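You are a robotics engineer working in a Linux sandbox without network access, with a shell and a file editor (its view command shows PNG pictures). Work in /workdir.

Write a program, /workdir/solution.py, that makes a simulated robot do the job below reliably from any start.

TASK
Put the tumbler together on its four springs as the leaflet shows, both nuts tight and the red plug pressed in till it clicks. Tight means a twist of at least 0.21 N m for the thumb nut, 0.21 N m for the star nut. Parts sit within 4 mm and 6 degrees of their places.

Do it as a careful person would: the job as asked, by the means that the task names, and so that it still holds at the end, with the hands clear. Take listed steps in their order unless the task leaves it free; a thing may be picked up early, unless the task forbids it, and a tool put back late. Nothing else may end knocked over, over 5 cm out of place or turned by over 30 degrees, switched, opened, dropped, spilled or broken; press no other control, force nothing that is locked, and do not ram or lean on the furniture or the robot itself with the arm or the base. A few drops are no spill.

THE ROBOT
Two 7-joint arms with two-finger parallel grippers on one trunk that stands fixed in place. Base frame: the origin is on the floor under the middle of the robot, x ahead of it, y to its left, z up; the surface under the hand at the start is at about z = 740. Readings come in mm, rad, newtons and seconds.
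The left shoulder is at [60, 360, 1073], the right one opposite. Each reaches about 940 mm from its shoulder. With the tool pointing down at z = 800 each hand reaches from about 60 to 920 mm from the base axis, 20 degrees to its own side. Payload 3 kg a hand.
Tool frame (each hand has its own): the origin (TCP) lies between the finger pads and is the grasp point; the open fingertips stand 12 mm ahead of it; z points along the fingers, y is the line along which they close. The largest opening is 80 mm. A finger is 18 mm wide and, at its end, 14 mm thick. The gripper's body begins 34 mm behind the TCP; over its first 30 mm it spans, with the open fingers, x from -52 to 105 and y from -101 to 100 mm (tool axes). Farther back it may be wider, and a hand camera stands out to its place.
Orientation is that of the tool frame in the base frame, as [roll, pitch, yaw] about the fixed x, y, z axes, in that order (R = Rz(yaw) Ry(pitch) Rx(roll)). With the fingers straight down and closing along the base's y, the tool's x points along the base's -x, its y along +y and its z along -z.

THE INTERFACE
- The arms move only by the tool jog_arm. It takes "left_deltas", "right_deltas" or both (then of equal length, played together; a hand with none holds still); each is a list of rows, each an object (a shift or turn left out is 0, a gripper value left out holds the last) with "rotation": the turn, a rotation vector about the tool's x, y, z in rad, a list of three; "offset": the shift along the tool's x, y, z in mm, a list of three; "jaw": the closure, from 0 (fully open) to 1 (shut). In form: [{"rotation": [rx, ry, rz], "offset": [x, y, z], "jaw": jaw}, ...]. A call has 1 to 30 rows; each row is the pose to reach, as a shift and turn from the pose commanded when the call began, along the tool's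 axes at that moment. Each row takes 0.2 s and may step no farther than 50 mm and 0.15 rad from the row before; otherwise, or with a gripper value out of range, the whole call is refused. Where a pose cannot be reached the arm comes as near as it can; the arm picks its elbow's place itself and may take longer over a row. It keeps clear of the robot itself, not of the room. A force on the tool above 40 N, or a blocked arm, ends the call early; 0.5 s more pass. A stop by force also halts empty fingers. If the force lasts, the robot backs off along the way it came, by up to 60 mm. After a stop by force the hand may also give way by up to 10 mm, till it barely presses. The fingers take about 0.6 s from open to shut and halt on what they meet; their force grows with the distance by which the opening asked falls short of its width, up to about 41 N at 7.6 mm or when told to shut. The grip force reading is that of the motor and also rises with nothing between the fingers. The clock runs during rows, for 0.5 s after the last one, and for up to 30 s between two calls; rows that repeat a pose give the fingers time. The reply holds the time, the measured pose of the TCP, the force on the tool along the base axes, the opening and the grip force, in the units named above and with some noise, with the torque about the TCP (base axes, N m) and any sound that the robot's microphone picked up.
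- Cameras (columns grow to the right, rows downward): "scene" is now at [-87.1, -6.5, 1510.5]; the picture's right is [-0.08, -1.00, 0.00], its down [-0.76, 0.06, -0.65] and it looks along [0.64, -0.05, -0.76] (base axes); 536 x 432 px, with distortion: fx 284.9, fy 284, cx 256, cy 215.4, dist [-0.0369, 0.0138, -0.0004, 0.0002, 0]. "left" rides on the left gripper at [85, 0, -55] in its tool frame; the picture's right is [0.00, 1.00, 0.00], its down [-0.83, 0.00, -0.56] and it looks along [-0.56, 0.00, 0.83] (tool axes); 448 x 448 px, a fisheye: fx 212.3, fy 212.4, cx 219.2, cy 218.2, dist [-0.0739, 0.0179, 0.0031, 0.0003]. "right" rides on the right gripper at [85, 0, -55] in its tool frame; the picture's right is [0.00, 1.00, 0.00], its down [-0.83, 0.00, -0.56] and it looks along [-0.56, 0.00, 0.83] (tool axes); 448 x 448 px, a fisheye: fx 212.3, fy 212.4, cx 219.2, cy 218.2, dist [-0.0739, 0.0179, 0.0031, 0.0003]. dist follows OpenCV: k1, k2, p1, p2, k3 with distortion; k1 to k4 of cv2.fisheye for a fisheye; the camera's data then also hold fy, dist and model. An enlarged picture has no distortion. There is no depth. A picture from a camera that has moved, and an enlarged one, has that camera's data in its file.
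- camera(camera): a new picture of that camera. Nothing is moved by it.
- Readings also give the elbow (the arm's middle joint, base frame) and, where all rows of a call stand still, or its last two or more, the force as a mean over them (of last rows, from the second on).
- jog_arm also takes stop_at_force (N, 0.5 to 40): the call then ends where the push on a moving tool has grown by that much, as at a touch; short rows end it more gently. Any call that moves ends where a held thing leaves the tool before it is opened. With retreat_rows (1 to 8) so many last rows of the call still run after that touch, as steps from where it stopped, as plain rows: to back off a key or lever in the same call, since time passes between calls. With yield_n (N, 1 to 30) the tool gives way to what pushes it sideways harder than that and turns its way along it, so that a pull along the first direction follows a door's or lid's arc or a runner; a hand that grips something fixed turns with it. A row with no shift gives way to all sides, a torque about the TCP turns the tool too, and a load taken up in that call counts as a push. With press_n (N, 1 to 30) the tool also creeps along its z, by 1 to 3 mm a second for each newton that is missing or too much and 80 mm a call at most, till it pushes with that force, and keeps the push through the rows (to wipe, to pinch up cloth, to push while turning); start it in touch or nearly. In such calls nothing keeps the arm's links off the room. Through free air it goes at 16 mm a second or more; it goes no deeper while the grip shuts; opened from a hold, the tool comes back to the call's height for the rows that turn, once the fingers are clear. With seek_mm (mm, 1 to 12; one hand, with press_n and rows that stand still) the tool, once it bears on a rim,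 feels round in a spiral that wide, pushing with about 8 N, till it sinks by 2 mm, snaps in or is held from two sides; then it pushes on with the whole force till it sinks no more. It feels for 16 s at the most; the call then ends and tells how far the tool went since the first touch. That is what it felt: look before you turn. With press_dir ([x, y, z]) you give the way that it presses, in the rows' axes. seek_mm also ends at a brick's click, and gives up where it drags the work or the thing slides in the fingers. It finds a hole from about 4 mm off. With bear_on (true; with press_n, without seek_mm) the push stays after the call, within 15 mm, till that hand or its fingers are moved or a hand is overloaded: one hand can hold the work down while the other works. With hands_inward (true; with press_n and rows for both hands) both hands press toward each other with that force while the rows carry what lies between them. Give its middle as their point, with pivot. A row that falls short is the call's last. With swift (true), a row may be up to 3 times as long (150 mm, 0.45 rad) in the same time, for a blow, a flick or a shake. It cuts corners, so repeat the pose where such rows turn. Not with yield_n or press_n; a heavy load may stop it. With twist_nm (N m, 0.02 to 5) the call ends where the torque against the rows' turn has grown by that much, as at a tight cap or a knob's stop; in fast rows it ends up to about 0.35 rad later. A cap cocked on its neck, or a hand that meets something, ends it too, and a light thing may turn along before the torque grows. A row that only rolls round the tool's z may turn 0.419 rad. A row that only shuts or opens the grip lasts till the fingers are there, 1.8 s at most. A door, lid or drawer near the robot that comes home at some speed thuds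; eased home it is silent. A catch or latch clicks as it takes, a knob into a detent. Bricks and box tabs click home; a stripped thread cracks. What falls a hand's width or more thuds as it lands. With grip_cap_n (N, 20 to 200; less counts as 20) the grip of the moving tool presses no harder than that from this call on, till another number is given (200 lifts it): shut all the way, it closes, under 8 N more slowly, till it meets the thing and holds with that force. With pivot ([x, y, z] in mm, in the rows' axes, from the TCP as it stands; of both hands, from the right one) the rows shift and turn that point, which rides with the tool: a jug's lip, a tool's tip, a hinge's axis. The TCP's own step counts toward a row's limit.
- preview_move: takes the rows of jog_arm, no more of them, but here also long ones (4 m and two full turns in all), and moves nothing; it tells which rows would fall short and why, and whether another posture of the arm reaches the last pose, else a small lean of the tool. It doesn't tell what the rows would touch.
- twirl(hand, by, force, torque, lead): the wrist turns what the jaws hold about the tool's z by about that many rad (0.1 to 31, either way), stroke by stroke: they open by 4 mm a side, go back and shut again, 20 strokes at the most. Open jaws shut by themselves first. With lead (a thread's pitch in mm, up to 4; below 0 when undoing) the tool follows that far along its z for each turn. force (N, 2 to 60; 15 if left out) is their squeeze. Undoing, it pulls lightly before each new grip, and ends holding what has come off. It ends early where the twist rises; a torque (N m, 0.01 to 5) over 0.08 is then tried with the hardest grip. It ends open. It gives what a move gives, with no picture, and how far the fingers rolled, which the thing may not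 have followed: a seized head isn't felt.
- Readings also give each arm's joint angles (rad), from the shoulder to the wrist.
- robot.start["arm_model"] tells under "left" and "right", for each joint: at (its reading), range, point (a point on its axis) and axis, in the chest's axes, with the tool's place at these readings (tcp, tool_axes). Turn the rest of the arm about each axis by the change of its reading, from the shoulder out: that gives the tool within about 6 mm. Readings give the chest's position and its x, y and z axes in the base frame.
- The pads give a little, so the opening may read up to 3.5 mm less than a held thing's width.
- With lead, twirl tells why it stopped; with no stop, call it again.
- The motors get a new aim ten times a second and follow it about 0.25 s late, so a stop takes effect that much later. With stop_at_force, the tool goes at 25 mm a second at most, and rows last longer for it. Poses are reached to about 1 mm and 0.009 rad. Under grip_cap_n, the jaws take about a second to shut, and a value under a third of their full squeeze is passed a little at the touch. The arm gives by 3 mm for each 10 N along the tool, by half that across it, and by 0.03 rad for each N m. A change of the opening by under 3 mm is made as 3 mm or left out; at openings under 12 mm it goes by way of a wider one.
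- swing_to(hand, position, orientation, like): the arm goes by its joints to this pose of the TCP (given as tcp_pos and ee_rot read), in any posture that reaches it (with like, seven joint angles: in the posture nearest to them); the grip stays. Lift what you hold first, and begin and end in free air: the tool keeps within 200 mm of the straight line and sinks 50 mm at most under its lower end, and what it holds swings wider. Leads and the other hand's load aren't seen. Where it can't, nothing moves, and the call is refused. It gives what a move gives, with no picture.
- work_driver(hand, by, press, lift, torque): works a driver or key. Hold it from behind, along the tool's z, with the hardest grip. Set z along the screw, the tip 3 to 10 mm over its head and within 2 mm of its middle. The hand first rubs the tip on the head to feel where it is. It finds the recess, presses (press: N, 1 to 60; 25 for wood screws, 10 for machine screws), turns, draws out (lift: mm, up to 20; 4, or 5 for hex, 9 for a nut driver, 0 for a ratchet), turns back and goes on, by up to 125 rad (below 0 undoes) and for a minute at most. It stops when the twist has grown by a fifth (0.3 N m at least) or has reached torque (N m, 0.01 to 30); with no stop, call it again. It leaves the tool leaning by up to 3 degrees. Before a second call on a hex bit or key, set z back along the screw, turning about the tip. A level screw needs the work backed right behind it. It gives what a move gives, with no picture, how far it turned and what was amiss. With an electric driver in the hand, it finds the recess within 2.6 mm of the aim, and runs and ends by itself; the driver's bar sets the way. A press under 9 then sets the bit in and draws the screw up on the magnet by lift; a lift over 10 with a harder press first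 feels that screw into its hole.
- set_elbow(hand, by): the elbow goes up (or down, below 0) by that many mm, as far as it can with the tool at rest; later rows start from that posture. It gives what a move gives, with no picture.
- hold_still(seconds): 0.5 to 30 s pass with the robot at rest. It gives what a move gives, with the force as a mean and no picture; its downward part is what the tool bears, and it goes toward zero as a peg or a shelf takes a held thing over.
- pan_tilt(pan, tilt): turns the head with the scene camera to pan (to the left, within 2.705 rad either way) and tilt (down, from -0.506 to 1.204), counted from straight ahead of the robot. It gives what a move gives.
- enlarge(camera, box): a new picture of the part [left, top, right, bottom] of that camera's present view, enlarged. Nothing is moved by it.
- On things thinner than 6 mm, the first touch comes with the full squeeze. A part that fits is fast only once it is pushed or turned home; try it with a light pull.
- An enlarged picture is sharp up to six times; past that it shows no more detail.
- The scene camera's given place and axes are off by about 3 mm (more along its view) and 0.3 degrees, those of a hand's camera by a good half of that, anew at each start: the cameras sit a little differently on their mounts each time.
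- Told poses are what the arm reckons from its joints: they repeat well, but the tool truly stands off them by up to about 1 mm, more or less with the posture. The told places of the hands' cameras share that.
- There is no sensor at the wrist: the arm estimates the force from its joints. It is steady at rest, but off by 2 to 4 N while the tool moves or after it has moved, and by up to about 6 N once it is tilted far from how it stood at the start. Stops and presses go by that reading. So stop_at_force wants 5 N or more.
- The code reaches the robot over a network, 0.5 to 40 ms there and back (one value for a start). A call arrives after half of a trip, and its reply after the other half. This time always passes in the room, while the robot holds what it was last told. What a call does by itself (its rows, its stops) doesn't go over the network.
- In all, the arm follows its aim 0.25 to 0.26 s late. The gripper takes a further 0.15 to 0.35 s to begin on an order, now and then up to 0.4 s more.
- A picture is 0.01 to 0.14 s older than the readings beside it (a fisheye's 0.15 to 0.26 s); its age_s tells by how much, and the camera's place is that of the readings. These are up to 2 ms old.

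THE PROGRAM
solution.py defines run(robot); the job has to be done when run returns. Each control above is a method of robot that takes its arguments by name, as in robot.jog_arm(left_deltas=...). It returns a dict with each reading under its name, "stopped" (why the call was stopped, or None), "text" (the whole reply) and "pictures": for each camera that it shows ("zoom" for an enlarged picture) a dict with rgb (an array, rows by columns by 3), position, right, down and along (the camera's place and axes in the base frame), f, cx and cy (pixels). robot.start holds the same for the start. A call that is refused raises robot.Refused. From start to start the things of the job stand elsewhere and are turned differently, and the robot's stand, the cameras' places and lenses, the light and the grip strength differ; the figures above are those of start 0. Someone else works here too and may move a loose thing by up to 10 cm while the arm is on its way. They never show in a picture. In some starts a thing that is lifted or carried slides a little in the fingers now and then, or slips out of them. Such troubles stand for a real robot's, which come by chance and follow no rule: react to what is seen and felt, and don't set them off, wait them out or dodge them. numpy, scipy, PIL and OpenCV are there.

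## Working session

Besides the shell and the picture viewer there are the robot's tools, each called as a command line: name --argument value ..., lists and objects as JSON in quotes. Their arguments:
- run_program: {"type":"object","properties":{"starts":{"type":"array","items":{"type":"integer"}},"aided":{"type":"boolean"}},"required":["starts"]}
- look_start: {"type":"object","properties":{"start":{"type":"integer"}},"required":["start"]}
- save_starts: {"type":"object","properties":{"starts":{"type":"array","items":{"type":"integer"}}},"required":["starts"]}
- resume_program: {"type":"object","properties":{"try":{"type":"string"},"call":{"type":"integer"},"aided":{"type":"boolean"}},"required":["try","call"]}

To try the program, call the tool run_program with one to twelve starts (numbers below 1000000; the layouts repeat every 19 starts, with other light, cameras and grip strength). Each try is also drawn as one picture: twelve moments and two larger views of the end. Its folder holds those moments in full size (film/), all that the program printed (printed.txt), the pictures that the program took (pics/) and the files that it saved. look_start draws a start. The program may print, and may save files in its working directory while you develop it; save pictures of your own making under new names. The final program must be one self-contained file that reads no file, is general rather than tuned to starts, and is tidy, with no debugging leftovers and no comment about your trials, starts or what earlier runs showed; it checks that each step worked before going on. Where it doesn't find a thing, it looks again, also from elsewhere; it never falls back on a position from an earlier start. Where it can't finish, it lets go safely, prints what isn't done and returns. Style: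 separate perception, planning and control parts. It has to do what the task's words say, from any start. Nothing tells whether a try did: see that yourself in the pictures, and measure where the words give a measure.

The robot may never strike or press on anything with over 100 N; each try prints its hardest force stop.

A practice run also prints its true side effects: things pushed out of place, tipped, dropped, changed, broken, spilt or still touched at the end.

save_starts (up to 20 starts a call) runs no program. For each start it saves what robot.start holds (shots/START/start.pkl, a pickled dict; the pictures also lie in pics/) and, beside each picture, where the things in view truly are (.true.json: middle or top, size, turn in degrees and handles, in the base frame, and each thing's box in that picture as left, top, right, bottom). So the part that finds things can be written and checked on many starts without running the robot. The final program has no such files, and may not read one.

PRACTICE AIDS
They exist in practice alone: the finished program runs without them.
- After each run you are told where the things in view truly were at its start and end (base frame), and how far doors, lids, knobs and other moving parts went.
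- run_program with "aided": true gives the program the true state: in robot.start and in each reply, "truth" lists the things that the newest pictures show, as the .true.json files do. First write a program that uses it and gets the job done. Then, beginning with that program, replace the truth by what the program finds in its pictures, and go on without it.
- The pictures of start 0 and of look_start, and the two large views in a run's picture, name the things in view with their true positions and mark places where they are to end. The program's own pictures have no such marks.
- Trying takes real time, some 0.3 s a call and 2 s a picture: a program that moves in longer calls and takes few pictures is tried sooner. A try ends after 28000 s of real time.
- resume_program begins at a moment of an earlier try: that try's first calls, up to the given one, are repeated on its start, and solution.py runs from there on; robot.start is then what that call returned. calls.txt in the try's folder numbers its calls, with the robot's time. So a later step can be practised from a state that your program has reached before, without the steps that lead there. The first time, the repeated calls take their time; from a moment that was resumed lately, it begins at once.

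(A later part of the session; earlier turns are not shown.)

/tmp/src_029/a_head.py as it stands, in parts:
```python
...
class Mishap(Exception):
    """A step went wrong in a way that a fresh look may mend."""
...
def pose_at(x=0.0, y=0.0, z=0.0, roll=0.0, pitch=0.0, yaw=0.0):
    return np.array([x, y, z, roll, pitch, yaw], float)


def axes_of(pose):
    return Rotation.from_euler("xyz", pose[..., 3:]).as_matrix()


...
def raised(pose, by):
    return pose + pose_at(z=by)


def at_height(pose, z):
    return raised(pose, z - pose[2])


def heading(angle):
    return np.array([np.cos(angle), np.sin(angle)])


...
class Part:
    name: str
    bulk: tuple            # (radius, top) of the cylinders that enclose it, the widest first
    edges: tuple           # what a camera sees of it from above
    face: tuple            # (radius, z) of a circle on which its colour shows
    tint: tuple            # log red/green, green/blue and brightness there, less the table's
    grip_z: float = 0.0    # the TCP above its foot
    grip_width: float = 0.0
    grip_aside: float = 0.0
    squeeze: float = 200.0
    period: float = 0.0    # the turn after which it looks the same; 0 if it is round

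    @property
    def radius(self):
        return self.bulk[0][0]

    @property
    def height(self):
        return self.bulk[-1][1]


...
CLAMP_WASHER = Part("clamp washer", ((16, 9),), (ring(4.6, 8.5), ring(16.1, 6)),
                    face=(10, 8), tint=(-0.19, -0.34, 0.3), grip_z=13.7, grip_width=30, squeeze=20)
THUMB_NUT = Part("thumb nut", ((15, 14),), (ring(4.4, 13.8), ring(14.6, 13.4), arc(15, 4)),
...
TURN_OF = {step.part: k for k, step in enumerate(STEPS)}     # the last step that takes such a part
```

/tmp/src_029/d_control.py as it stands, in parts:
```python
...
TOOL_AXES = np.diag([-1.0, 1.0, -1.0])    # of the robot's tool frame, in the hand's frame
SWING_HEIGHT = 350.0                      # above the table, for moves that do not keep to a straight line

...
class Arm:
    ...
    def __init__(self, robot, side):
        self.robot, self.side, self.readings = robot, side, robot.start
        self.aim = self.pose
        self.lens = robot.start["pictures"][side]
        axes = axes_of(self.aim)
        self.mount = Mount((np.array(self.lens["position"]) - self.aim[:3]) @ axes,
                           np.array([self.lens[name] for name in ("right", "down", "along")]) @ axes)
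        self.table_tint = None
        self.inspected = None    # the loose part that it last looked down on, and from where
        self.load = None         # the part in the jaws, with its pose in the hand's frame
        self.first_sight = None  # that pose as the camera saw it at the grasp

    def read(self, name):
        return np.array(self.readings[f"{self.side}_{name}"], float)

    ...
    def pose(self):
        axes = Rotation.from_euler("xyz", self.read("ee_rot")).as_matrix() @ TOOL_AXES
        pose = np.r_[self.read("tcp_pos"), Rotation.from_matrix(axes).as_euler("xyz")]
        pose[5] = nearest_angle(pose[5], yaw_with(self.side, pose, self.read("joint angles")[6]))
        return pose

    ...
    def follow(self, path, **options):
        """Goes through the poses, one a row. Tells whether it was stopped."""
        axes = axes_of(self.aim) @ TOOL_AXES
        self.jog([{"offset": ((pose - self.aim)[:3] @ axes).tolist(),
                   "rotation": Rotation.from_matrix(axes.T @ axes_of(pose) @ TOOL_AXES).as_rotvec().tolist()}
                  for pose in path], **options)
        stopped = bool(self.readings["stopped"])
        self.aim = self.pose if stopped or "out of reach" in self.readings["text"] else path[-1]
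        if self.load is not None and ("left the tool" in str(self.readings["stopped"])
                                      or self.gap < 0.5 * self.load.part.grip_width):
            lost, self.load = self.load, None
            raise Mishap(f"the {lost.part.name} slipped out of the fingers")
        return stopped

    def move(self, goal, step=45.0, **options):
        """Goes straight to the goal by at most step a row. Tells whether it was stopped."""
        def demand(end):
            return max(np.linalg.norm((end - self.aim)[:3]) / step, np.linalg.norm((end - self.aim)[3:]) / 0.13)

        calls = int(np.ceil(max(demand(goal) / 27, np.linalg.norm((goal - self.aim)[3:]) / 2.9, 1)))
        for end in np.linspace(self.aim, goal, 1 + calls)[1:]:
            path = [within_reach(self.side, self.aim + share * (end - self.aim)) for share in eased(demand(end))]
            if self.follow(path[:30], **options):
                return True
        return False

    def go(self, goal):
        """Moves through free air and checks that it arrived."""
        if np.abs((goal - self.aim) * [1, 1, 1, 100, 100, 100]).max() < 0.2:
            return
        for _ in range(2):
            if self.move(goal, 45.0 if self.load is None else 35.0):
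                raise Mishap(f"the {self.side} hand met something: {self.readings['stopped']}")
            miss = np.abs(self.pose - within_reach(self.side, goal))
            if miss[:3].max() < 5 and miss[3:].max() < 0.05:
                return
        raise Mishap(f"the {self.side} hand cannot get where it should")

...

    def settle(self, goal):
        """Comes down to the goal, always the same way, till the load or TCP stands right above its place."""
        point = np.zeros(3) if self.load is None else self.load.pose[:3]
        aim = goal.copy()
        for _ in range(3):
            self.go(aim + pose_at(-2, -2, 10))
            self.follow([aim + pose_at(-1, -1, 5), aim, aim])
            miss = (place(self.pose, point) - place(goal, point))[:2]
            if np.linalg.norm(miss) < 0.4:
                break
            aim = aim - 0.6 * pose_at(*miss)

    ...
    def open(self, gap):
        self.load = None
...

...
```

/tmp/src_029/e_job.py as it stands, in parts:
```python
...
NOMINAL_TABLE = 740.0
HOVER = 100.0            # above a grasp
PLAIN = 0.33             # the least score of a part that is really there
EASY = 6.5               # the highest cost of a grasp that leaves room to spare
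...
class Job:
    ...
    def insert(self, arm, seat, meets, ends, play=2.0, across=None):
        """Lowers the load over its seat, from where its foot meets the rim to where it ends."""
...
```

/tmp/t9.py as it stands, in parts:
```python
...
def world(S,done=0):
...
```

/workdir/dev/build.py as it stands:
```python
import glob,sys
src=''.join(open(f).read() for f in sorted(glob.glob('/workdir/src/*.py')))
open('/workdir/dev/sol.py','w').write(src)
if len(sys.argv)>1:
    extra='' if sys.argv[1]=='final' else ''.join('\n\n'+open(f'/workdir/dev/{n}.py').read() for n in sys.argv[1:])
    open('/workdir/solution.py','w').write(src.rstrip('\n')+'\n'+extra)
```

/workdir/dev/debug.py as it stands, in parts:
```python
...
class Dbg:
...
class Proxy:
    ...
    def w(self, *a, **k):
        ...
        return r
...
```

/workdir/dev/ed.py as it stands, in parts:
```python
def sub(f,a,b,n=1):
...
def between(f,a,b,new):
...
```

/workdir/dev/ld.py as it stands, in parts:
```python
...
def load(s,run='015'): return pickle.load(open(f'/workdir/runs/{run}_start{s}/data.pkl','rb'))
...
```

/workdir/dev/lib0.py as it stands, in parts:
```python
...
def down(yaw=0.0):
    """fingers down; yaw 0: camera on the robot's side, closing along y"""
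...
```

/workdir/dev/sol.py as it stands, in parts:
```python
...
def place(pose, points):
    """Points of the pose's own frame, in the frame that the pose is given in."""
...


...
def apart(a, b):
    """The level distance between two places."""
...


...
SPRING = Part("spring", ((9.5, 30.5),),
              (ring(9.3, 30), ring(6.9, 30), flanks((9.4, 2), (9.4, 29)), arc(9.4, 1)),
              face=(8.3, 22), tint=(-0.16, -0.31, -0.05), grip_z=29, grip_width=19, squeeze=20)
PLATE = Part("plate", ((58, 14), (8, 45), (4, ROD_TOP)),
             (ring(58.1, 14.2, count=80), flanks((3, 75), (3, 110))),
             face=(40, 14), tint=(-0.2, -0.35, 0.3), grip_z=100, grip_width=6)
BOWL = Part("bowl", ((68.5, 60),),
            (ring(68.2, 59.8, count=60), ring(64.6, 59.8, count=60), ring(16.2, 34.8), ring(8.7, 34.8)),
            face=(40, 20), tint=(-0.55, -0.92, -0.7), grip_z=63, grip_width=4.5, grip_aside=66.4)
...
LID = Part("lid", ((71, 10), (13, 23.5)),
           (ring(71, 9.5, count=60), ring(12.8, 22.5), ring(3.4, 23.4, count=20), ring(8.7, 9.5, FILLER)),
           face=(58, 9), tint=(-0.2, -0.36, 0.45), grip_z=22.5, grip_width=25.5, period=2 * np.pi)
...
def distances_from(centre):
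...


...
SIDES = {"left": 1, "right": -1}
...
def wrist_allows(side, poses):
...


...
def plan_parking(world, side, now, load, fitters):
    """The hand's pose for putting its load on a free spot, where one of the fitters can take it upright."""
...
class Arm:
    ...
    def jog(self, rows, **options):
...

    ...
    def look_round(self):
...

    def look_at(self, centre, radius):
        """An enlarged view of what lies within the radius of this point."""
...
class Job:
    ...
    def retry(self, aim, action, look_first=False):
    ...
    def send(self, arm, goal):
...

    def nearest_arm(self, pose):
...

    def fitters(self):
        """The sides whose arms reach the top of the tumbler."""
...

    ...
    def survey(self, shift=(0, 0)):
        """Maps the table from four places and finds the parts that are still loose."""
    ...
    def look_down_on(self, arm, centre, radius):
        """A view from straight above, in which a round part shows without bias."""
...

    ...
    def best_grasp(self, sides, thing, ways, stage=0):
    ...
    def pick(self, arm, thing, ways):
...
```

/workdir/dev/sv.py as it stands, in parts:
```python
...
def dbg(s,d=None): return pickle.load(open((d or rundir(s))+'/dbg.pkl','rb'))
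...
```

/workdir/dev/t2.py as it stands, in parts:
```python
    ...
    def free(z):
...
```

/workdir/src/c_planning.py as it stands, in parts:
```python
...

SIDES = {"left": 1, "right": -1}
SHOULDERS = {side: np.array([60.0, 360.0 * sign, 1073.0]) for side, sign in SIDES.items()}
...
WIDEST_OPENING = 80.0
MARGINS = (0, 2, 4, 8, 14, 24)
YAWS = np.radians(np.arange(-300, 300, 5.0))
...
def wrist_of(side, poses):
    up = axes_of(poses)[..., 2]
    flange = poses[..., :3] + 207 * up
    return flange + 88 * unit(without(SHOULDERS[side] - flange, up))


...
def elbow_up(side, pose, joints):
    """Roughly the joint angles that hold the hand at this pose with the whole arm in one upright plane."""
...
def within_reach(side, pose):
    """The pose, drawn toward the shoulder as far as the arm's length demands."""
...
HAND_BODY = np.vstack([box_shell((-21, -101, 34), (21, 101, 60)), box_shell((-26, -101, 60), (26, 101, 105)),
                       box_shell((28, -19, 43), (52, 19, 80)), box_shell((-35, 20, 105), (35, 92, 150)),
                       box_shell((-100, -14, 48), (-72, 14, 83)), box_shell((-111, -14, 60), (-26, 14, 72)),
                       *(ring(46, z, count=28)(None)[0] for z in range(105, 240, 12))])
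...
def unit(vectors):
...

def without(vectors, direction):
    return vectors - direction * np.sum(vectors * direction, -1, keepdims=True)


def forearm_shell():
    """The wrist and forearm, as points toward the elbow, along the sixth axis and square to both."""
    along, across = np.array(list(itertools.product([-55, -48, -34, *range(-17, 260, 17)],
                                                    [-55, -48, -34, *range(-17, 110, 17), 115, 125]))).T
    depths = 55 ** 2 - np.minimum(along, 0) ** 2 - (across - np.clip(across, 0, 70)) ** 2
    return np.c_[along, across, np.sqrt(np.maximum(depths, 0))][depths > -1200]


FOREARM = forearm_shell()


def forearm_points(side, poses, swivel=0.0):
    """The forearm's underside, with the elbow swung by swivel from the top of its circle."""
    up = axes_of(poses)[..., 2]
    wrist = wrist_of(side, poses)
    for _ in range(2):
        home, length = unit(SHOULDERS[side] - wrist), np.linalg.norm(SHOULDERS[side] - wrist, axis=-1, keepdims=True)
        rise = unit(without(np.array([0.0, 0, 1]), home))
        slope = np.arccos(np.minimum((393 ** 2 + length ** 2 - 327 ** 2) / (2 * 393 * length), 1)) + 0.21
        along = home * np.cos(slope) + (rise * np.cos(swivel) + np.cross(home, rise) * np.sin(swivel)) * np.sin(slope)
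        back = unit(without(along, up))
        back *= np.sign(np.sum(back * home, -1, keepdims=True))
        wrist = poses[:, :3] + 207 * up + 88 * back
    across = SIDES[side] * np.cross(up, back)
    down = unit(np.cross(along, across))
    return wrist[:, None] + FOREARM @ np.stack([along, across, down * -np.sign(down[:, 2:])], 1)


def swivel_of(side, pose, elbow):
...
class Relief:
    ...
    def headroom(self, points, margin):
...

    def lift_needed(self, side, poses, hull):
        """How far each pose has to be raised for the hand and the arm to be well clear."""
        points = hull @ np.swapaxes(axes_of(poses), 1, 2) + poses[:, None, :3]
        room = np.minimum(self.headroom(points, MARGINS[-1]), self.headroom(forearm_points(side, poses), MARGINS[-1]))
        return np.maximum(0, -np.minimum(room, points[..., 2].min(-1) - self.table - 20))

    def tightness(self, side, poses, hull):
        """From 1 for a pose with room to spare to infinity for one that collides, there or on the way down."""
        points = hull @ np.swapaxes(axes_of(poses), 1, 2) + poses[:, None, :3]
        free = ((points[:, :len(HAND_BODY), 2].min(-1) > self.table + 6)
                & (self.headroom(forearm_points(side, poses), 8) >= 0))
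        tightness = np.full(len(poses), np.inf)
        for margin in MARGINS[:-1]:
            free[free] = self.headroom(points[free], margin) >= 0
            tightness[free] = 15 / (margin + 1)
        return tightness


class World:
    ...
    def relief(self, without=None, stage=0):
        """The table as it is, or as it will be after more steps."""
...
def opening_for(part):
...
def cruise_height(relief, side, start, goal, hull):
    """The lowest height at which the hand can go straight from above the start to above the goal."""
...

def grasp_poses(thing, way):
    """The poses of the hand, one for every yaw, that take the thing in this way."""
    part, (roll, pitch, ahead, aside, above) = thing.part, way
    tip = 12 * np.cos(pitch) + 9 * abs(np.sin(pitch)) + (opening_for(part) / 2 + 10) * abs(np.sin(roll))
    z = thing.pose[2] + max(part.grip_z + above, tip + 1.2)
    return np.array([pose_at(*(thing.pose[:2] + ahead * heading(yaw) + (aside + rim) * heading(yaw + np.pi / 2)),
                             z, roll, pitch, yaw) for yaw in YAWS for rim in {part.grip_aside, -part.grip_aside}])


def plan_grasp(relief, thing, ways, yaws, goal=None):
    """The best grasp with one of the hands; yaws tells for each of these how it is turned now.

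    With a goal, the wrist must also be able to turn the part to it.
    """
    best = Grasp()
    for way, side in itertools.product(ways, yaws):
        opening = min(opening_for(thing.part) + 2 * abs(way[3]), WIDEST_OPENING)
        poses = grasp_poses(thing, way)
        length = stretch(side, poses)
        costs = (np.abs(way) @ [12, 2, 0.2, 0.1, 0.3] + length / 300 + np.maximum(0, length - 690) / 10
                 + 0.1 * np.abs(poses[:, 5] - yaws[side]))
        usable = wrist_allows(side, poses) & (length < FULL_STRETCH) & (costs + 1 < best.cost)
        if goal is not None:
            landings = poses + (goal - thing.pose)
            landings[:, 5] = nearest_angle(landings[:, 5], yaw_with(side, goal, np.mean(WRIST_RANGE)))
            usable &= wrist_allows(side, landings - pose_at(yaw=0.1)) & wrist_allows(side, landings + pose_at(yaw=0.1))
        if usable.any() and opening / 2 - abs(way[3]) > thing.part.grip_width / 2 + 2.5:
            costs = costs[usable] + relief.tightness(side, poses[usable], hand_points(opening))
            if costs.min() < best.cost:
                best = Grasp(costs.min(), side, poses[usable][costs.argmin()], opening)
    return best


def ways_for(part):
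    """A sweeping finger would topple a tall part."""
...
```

```bash
cd /workdir; python - <<'E'
import sys; sys.path.insert(0,'dev')
from ed import *
P='src/c_planning.py'; C='src/d_control.py'; J='src/e_job.py'; H='src/a_head.py'
between(P,'def forearm_shell','FOREARM =','''def forearm_shell():
    """The wrist and forearm, which bulges inward, as points toward the elbow, along the sixth axis and down."""
    rim = np.array([38, 53, 60])
    along, across = np.array(list(itertools.product([*-rim, *range(-19, 240, 19)],
                                                    [*-rim, *range(-19, 100, 18), *(70 + rim)]))).T
    depths = 60 ** 2 - np.minimum(along, 0) ** 2 - (across - np.clip(across, 0, 70)) ** 2
    return np.c_[along, across, np.sqrt(np.maximum(depths, 0))][depths > -1500]


''')
sub(P,'MARGINS = (0,','SWIVEL = 0.2                     # how far the elbow may be from the top of its circle in tight places\nMARGINS = (0,')
sub(P,'def without(vectors, direction):\n    return','def square_to(direction, vectors):\n    return')
sub(P,'unit(without(SHOULDERS[side] - flange, up))','unit(square_to(up, SHOULDERS[side] - flange))')
sub(P,'unit(without(np.array([0.0, 0, 1]), home))','unit(square_to(home, UP))',0)
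sub(P,'unit(without(along, up))','unit(square_to(up, along))')
sub(P,'SIDES = {','UP = np.array([0.0, 0.0, 1.0])\nSIDES = {')
sub(P,'def forearm_points(side, poses, swivel=0.0):','def forearm_points(side, poses, swivel):')
sub(P,'''    def lift_needed(''','''    def arm_room(self, side, poses, margin, swivels=(-SWIVEL, SWIVEL)):
        return np.min([self.headroom(forearm_points(side, poses, swivel), margin) for swivel in swivels], 0)

    def lift_needed(''')
sub(P,'self.headroom(forearm_points(side, poses), MARGINS[-1]))','self.arm_room(side, poses, MARGINS[-1]))')
sub(P,'''        free = ((points[:, :len(HAND_BODY), 2].min(-1) > self.table + 6)
                & (self.headroom(forearm_points(side, poses), 8) >= 0))
        tightness = np.full(len(poses), np.inf)
        for margin in MARGINS[:-1]:
''','''        free = (points[:, :len(HAND_BODY), 2].min(-1) > self.table + 6) & (self.headroom(points, 0) >= 0)
        free[free] = self.arm_room(side, poses[free], 8) >= 0
        tightness = np.full(len(poses), np.inf)
        for margin in MARGINS[:-1]:
''')
between(P,'def grasp_poses','def plan_grasp','''def grasp_poses(thing, way):
    """The poses of the hand, one for every yaw, that take the thing in this way; none if a finger would miss."""
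    part, (roll, pitch, ahead, aside, above) = thing.part, way
    tip = 12 * np.cos(pitch) + 9 * abs(np.sin(pitch)) + (opening_for(part) / 2 + 10) * abs(np.sin(roll))
    z = max(part.grip_z + above, tip + 1.2)
    bite = z - 12 / np.cos(pitch) + ahead * np.tan(pitch) + part.grip_width / 2 * abs(np.sin(roll))
    return np.array([pose_at(*(thing.pose[:2] + ahead * heading(yaw) + (aside + rim) * heading(yaw + np.pi / 2)),
                             thing.pose[2] + z, roll, pitch, yaw)
                     for yaw in YAWS if bite < part.wall - 2.5
                     for rim in {part.grip_aside, -part.grip_aside}]).reshape(-1, 6)


''')
sub(P,'''        poses = grasp_poses(thing, way)
        length''','''        poses = grasp_poses(thing, way)
        if not len(poses):
            continue
        length''')
sub(H,'''    @property
    def height(self):''','''    @property
    def wall(self):
        """The top of the wall that the fingers take."""
        return self.height - self.dome

    @property
    def height(self):''')
sub(H,"    squeeze: float = 200.0\n","    squeeze: float = 200.0\n    dome: float = 0.0      # how far its top bulges above its wall\n")
sub(H,"grip_z=13.7, grip_width=30, squeeze=20)","grip_z=13.7, grip_width=30, squeeze=20, dome=3)")

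sub(C,'''        self.aim = self.pose if stopped or "out of reach" in self.readings["text"] else path[-1]
''','''        self.aim = path[-1]
        if stopped or "out of reach" in self.readings["text"]:
            self.resume()
''')
sub(C,'''    def move(self, goal''','''    def resume(self):
        """After a move that the robot ended by itself, the aim is the measured pose where they truly differ."""
        self.aim = np.where(np.abs(self.pose - self.aim) < [1.2, 1.2, 0, 0.012, 0.012, 0.012], self.aim, self.pose)

    def move(self, goal''')
between(C,'        for _ in range(2):\n            if self.move(goal, 45','    def settle','''        for limit in (1.5, 1.5, 5.0):
            if self.move(goal, 45.0 if self.load is None else 35.0):
                raise Mishap(f"the {self.side} hand met something: {self.readings['stopped']}")
            miss = self.pose - self.aim
            if np.abs(miss * LEVERS).max() < limit and np.abs((within_reach(self.side, goal) - self.aim) * LEVERS).max() < 1:
                return
            self.aim = self.aim + 0.7 * miss
        raise Mishap(f"the {self.side} hand cannot get where it should")

    def travel(self, relief, goal):
        """Goes up, across and down to the goal, with room for the forearm to sink on to the work below it."""
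        if abs(self.read("joint angles")[2]) > (0.9 if self.load is None else 2.0):
            self.straighten(relief.table)
        z = cruise_height(relief, self.side, self.aim, goal, self.hull)
        self.go(at_height(self.aim, z))
        self.go(at_height(goal, z))
        swivel = swivel_of(self.side, self.pose, self.read("elbow"))
        if abs(swivel) > SWIVEL and relief.arm_room(self.side, raised(goal, -HOVER)[None], 14, [swivel]) < 0:
            self.straighten(relief.table)
        self.go(goal)

    def straighten(self, table):
        """Brings the elbow back on top. Left alone it drifts round till the shoulder is at its stop."""
        self.move(at_height(self.aim, max(self.aim[2], table + SWING_HEIGHT)))
        self.swing(self.aim, elbow_up(self.side, self.aim, self.read("joint angles")))

    def swing(self, goal, like):
        turn = Rotation.from_matrix(axes_of(goal) @ TOOL_AXES).as_euler("xyz")
        try:
            self.readings = self.robot.swing_to(hand=self.side, position=goal[:3].tolist(), orientation=turn.tolist(),
                                                like=like)
            self.aim = goal
        except self.robot.Refused:
            self.readings = self.robot.set_elbow(hand=self.side, by=200)
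        self.resume()

''')
sub(C,"np.abs((goal - self.aim) * [1, 1, 1, 100, 100, 100]).max() < 0.2","np.abs((goal - self.aim) * LEVERS).max() < 0.2")
sub(C,"SWING_HEIGHT =","LEVERS = np.array([1, 1, 1, 120, 120, 120])\nHOVER = 100.0                             # above a grasp\nSWING_HEIGHT =")
sub(J,"HOVER = 100.0            # above a grasp\n","")
sub(C,'''        self.aim = self.pose
        return abs(''','''        self.resume()
        return abs(''')
E
python dev/build.py; cat > /tmp/t11.py <<'E'
exec(open('/tmp/t9.py').read().split("if __name__")[0])
seen=set()
for d in sorted(glob.glob('/workdir/runs/029*')+glob.glob('/workdir/runs/024*')):
    s=int(d.split('start')[1])
    if s%19 in seen: continue
    seen.add(s%19); D=dbg(0,d); w=world(D['surveys'][0 if s in(47,56) else 1]); t0=time.time(); out=[]
    for t in w.loose:
        c=[plan_grasp(w.relief(t,st),t,ways_for(t.part),{'left':0,'right':0}).cost for st in (0,TURN_OF[t.part])]
        if max(c)>6.5: out.append(f'{t.part.name[:5]}({t.pose[0]:.0f},{t.pose[1]:.0f}) {c[0]:.1f}>{c[1]:.1f}')
    print(s,s%19,round(time.time()-t0),'s',' | '.join(out),flush=True)
E
python /tmp/t11.py
```

```text
39 1 11 s rubbe(896,-277) 13.7>13.7
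40 2 11 s sprin(856,79) 12.6>12.6 | thumb(831,-69) 5.2>7.0
41 3 11 s thumb(838,24) 10.8>inf
42 4 10 s 
43 5 11 s 
44 6 11 s 
45 7 11 s 
46 8 11 s 
47 9 11 s 
48 10 12 s thumb(799,-49) 6.7>inf | star (798,-102) 5.2>inf
49 11 11 s 
50 12 11 s 
51 13 11 s 
52 14 11 s 
53 15 11 s 
54 16 12 s rubbe(753,-95) 4.2>9.0
55 17 12 s rubbe(770,-46) 5.6>12.8
56 18 11 s 
57 0 11 s 
```

```bash
cd /workdir; cat > dev/p3.py <<'E'
def run(robot):
    Dbg.log = open('log.txt', 'w'); Dbg.t0 = time.time()
    rng = np.random.default_rng(int(robot.start['left_tcp_pos'][0] * 10)); pitched = rng.random() < 0.6
    robot = Proxy(robot); job = Job(robot); shots = []; out = []; drops = []
    try:
        job.retry("find the base", job.measure_base, look_first=True)
        w = job.world
        order = [t for t in w.loose if t.part is SPRING][:2] + [t for t in w.loose if t.part.radius < 40 and t.part is not SPRING] + [t for t in w.loose if t.part in (LID, BOWL, PLATE)][::-1]
        for thing in order:
            part = thing.part
            try:
                side = job.best_grasp(SIDES, thing, ways_for(part)).side
                if side is None: continue
                arm = job.arms[side]; job.pick(arm, thing, ways_for(part))
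                h = rng.uniform(90, 200); load = arm.load
                if pitched:
                    goal = plan_parking(w, side, arm.aim, load, job.fitters()); job.send(arm, raised(goal, h))
                    if part.radius < 40:
                        p = arm.aim.copy(); p[4] = rng.uniform(0.7, 1.5); arm.move(p)
                    at = place(arm.pose, load.pose[:3]); arm.open(arm.gap + 20)
                else:
                    at = place(arm.pose, load.pose[:3]); arm.go(raised(arm.aim, h - 90)); arm.load = None
                    ax = axes_of(arm.aim) @ TOOL_AXES
                    arm.jog([dict(offset=(np.array([0, 0, z]) @ ax).tolist(), jaw=float(np.clip(1 - (arm.gap + 20) / 80, 0, 1))) for z in (15, 40, 70, 100, 125, 140)]); arm.aim = raised(arm.aim, 140)
                arm.robot.hold_still(seconds=3.0)
                arm.go(pose_at(*arm.aim[:2], max(arm.aim[2], 1020), yaw=arm.aim[5])); arm.open(80); arm.look_round()
                known = [t.pose for t in w.loose if t.part is part]
                T = [t for t in Dbg.truth if t['name'] == part.name and all(apart(t['centre'], k) > 8 for k in known + [d[1] for d in drops if d[0] == part.name])]
                if not T: out.append(f'{part.name[:5]} gone'); continue
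                t = min(T, key=lambda t: apart(t['centre'], at)); c = np.array(t['centre']); drops.append((part.name, c))
                out.append(f"{part.name[:5]} {t['tilt']}/{apart(c, at):.0f}")
                w.clutter[distances_from(c) < part.radius + 12] = max(20, 2 * (c[2] - 740))
                if t['tilt'] > 10 and 330 < c[0] < 850:
                    a = job.nearest_arm(c); r = part.radius + 22
                    v = [job.look_down_on(a, pose_at(*c), r)]
                    for turn in (0, 1.3 if wrist_allows(a.side, a.aim + pose_at(yaw=1.3)) else -1.3):
                        job.send(a, pose_at(*c[:2], c[2] + (100 if part.radius < 40 else 150), yaw=a.aim[5] + turn)); v.append(a.look_at(pose_at(*c), r))
                    shots.append(dict(truth=t, views=[(x.picture, x.hand, x.mount.origin, x.mount.axes) for x in v], tint=a.table_tint, table=w.table))
            except (Mishap, Failure) as m:
                out.append(f'{part.name[:5]}: {m}')
                for a in job.arms.values(): a.load = None
        job.survey()
    except Exception: print(traceback.format_exc()[-500:])
    print('pitched' if pitched else 'plain', '; '.join(out))
    pickle.dump(dict(recs=[], surveys=Dbg.surveys, shots=shots, drops=drops, mounts={s: (a.mount.origin, a.mount.axes) for s, a in job.arms.items()}, base=job.world.base, table=job.world.table), open('dbg.pkl', 'wb'))
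E
python dev/build.py debug p3
```

```text
(no output)
```

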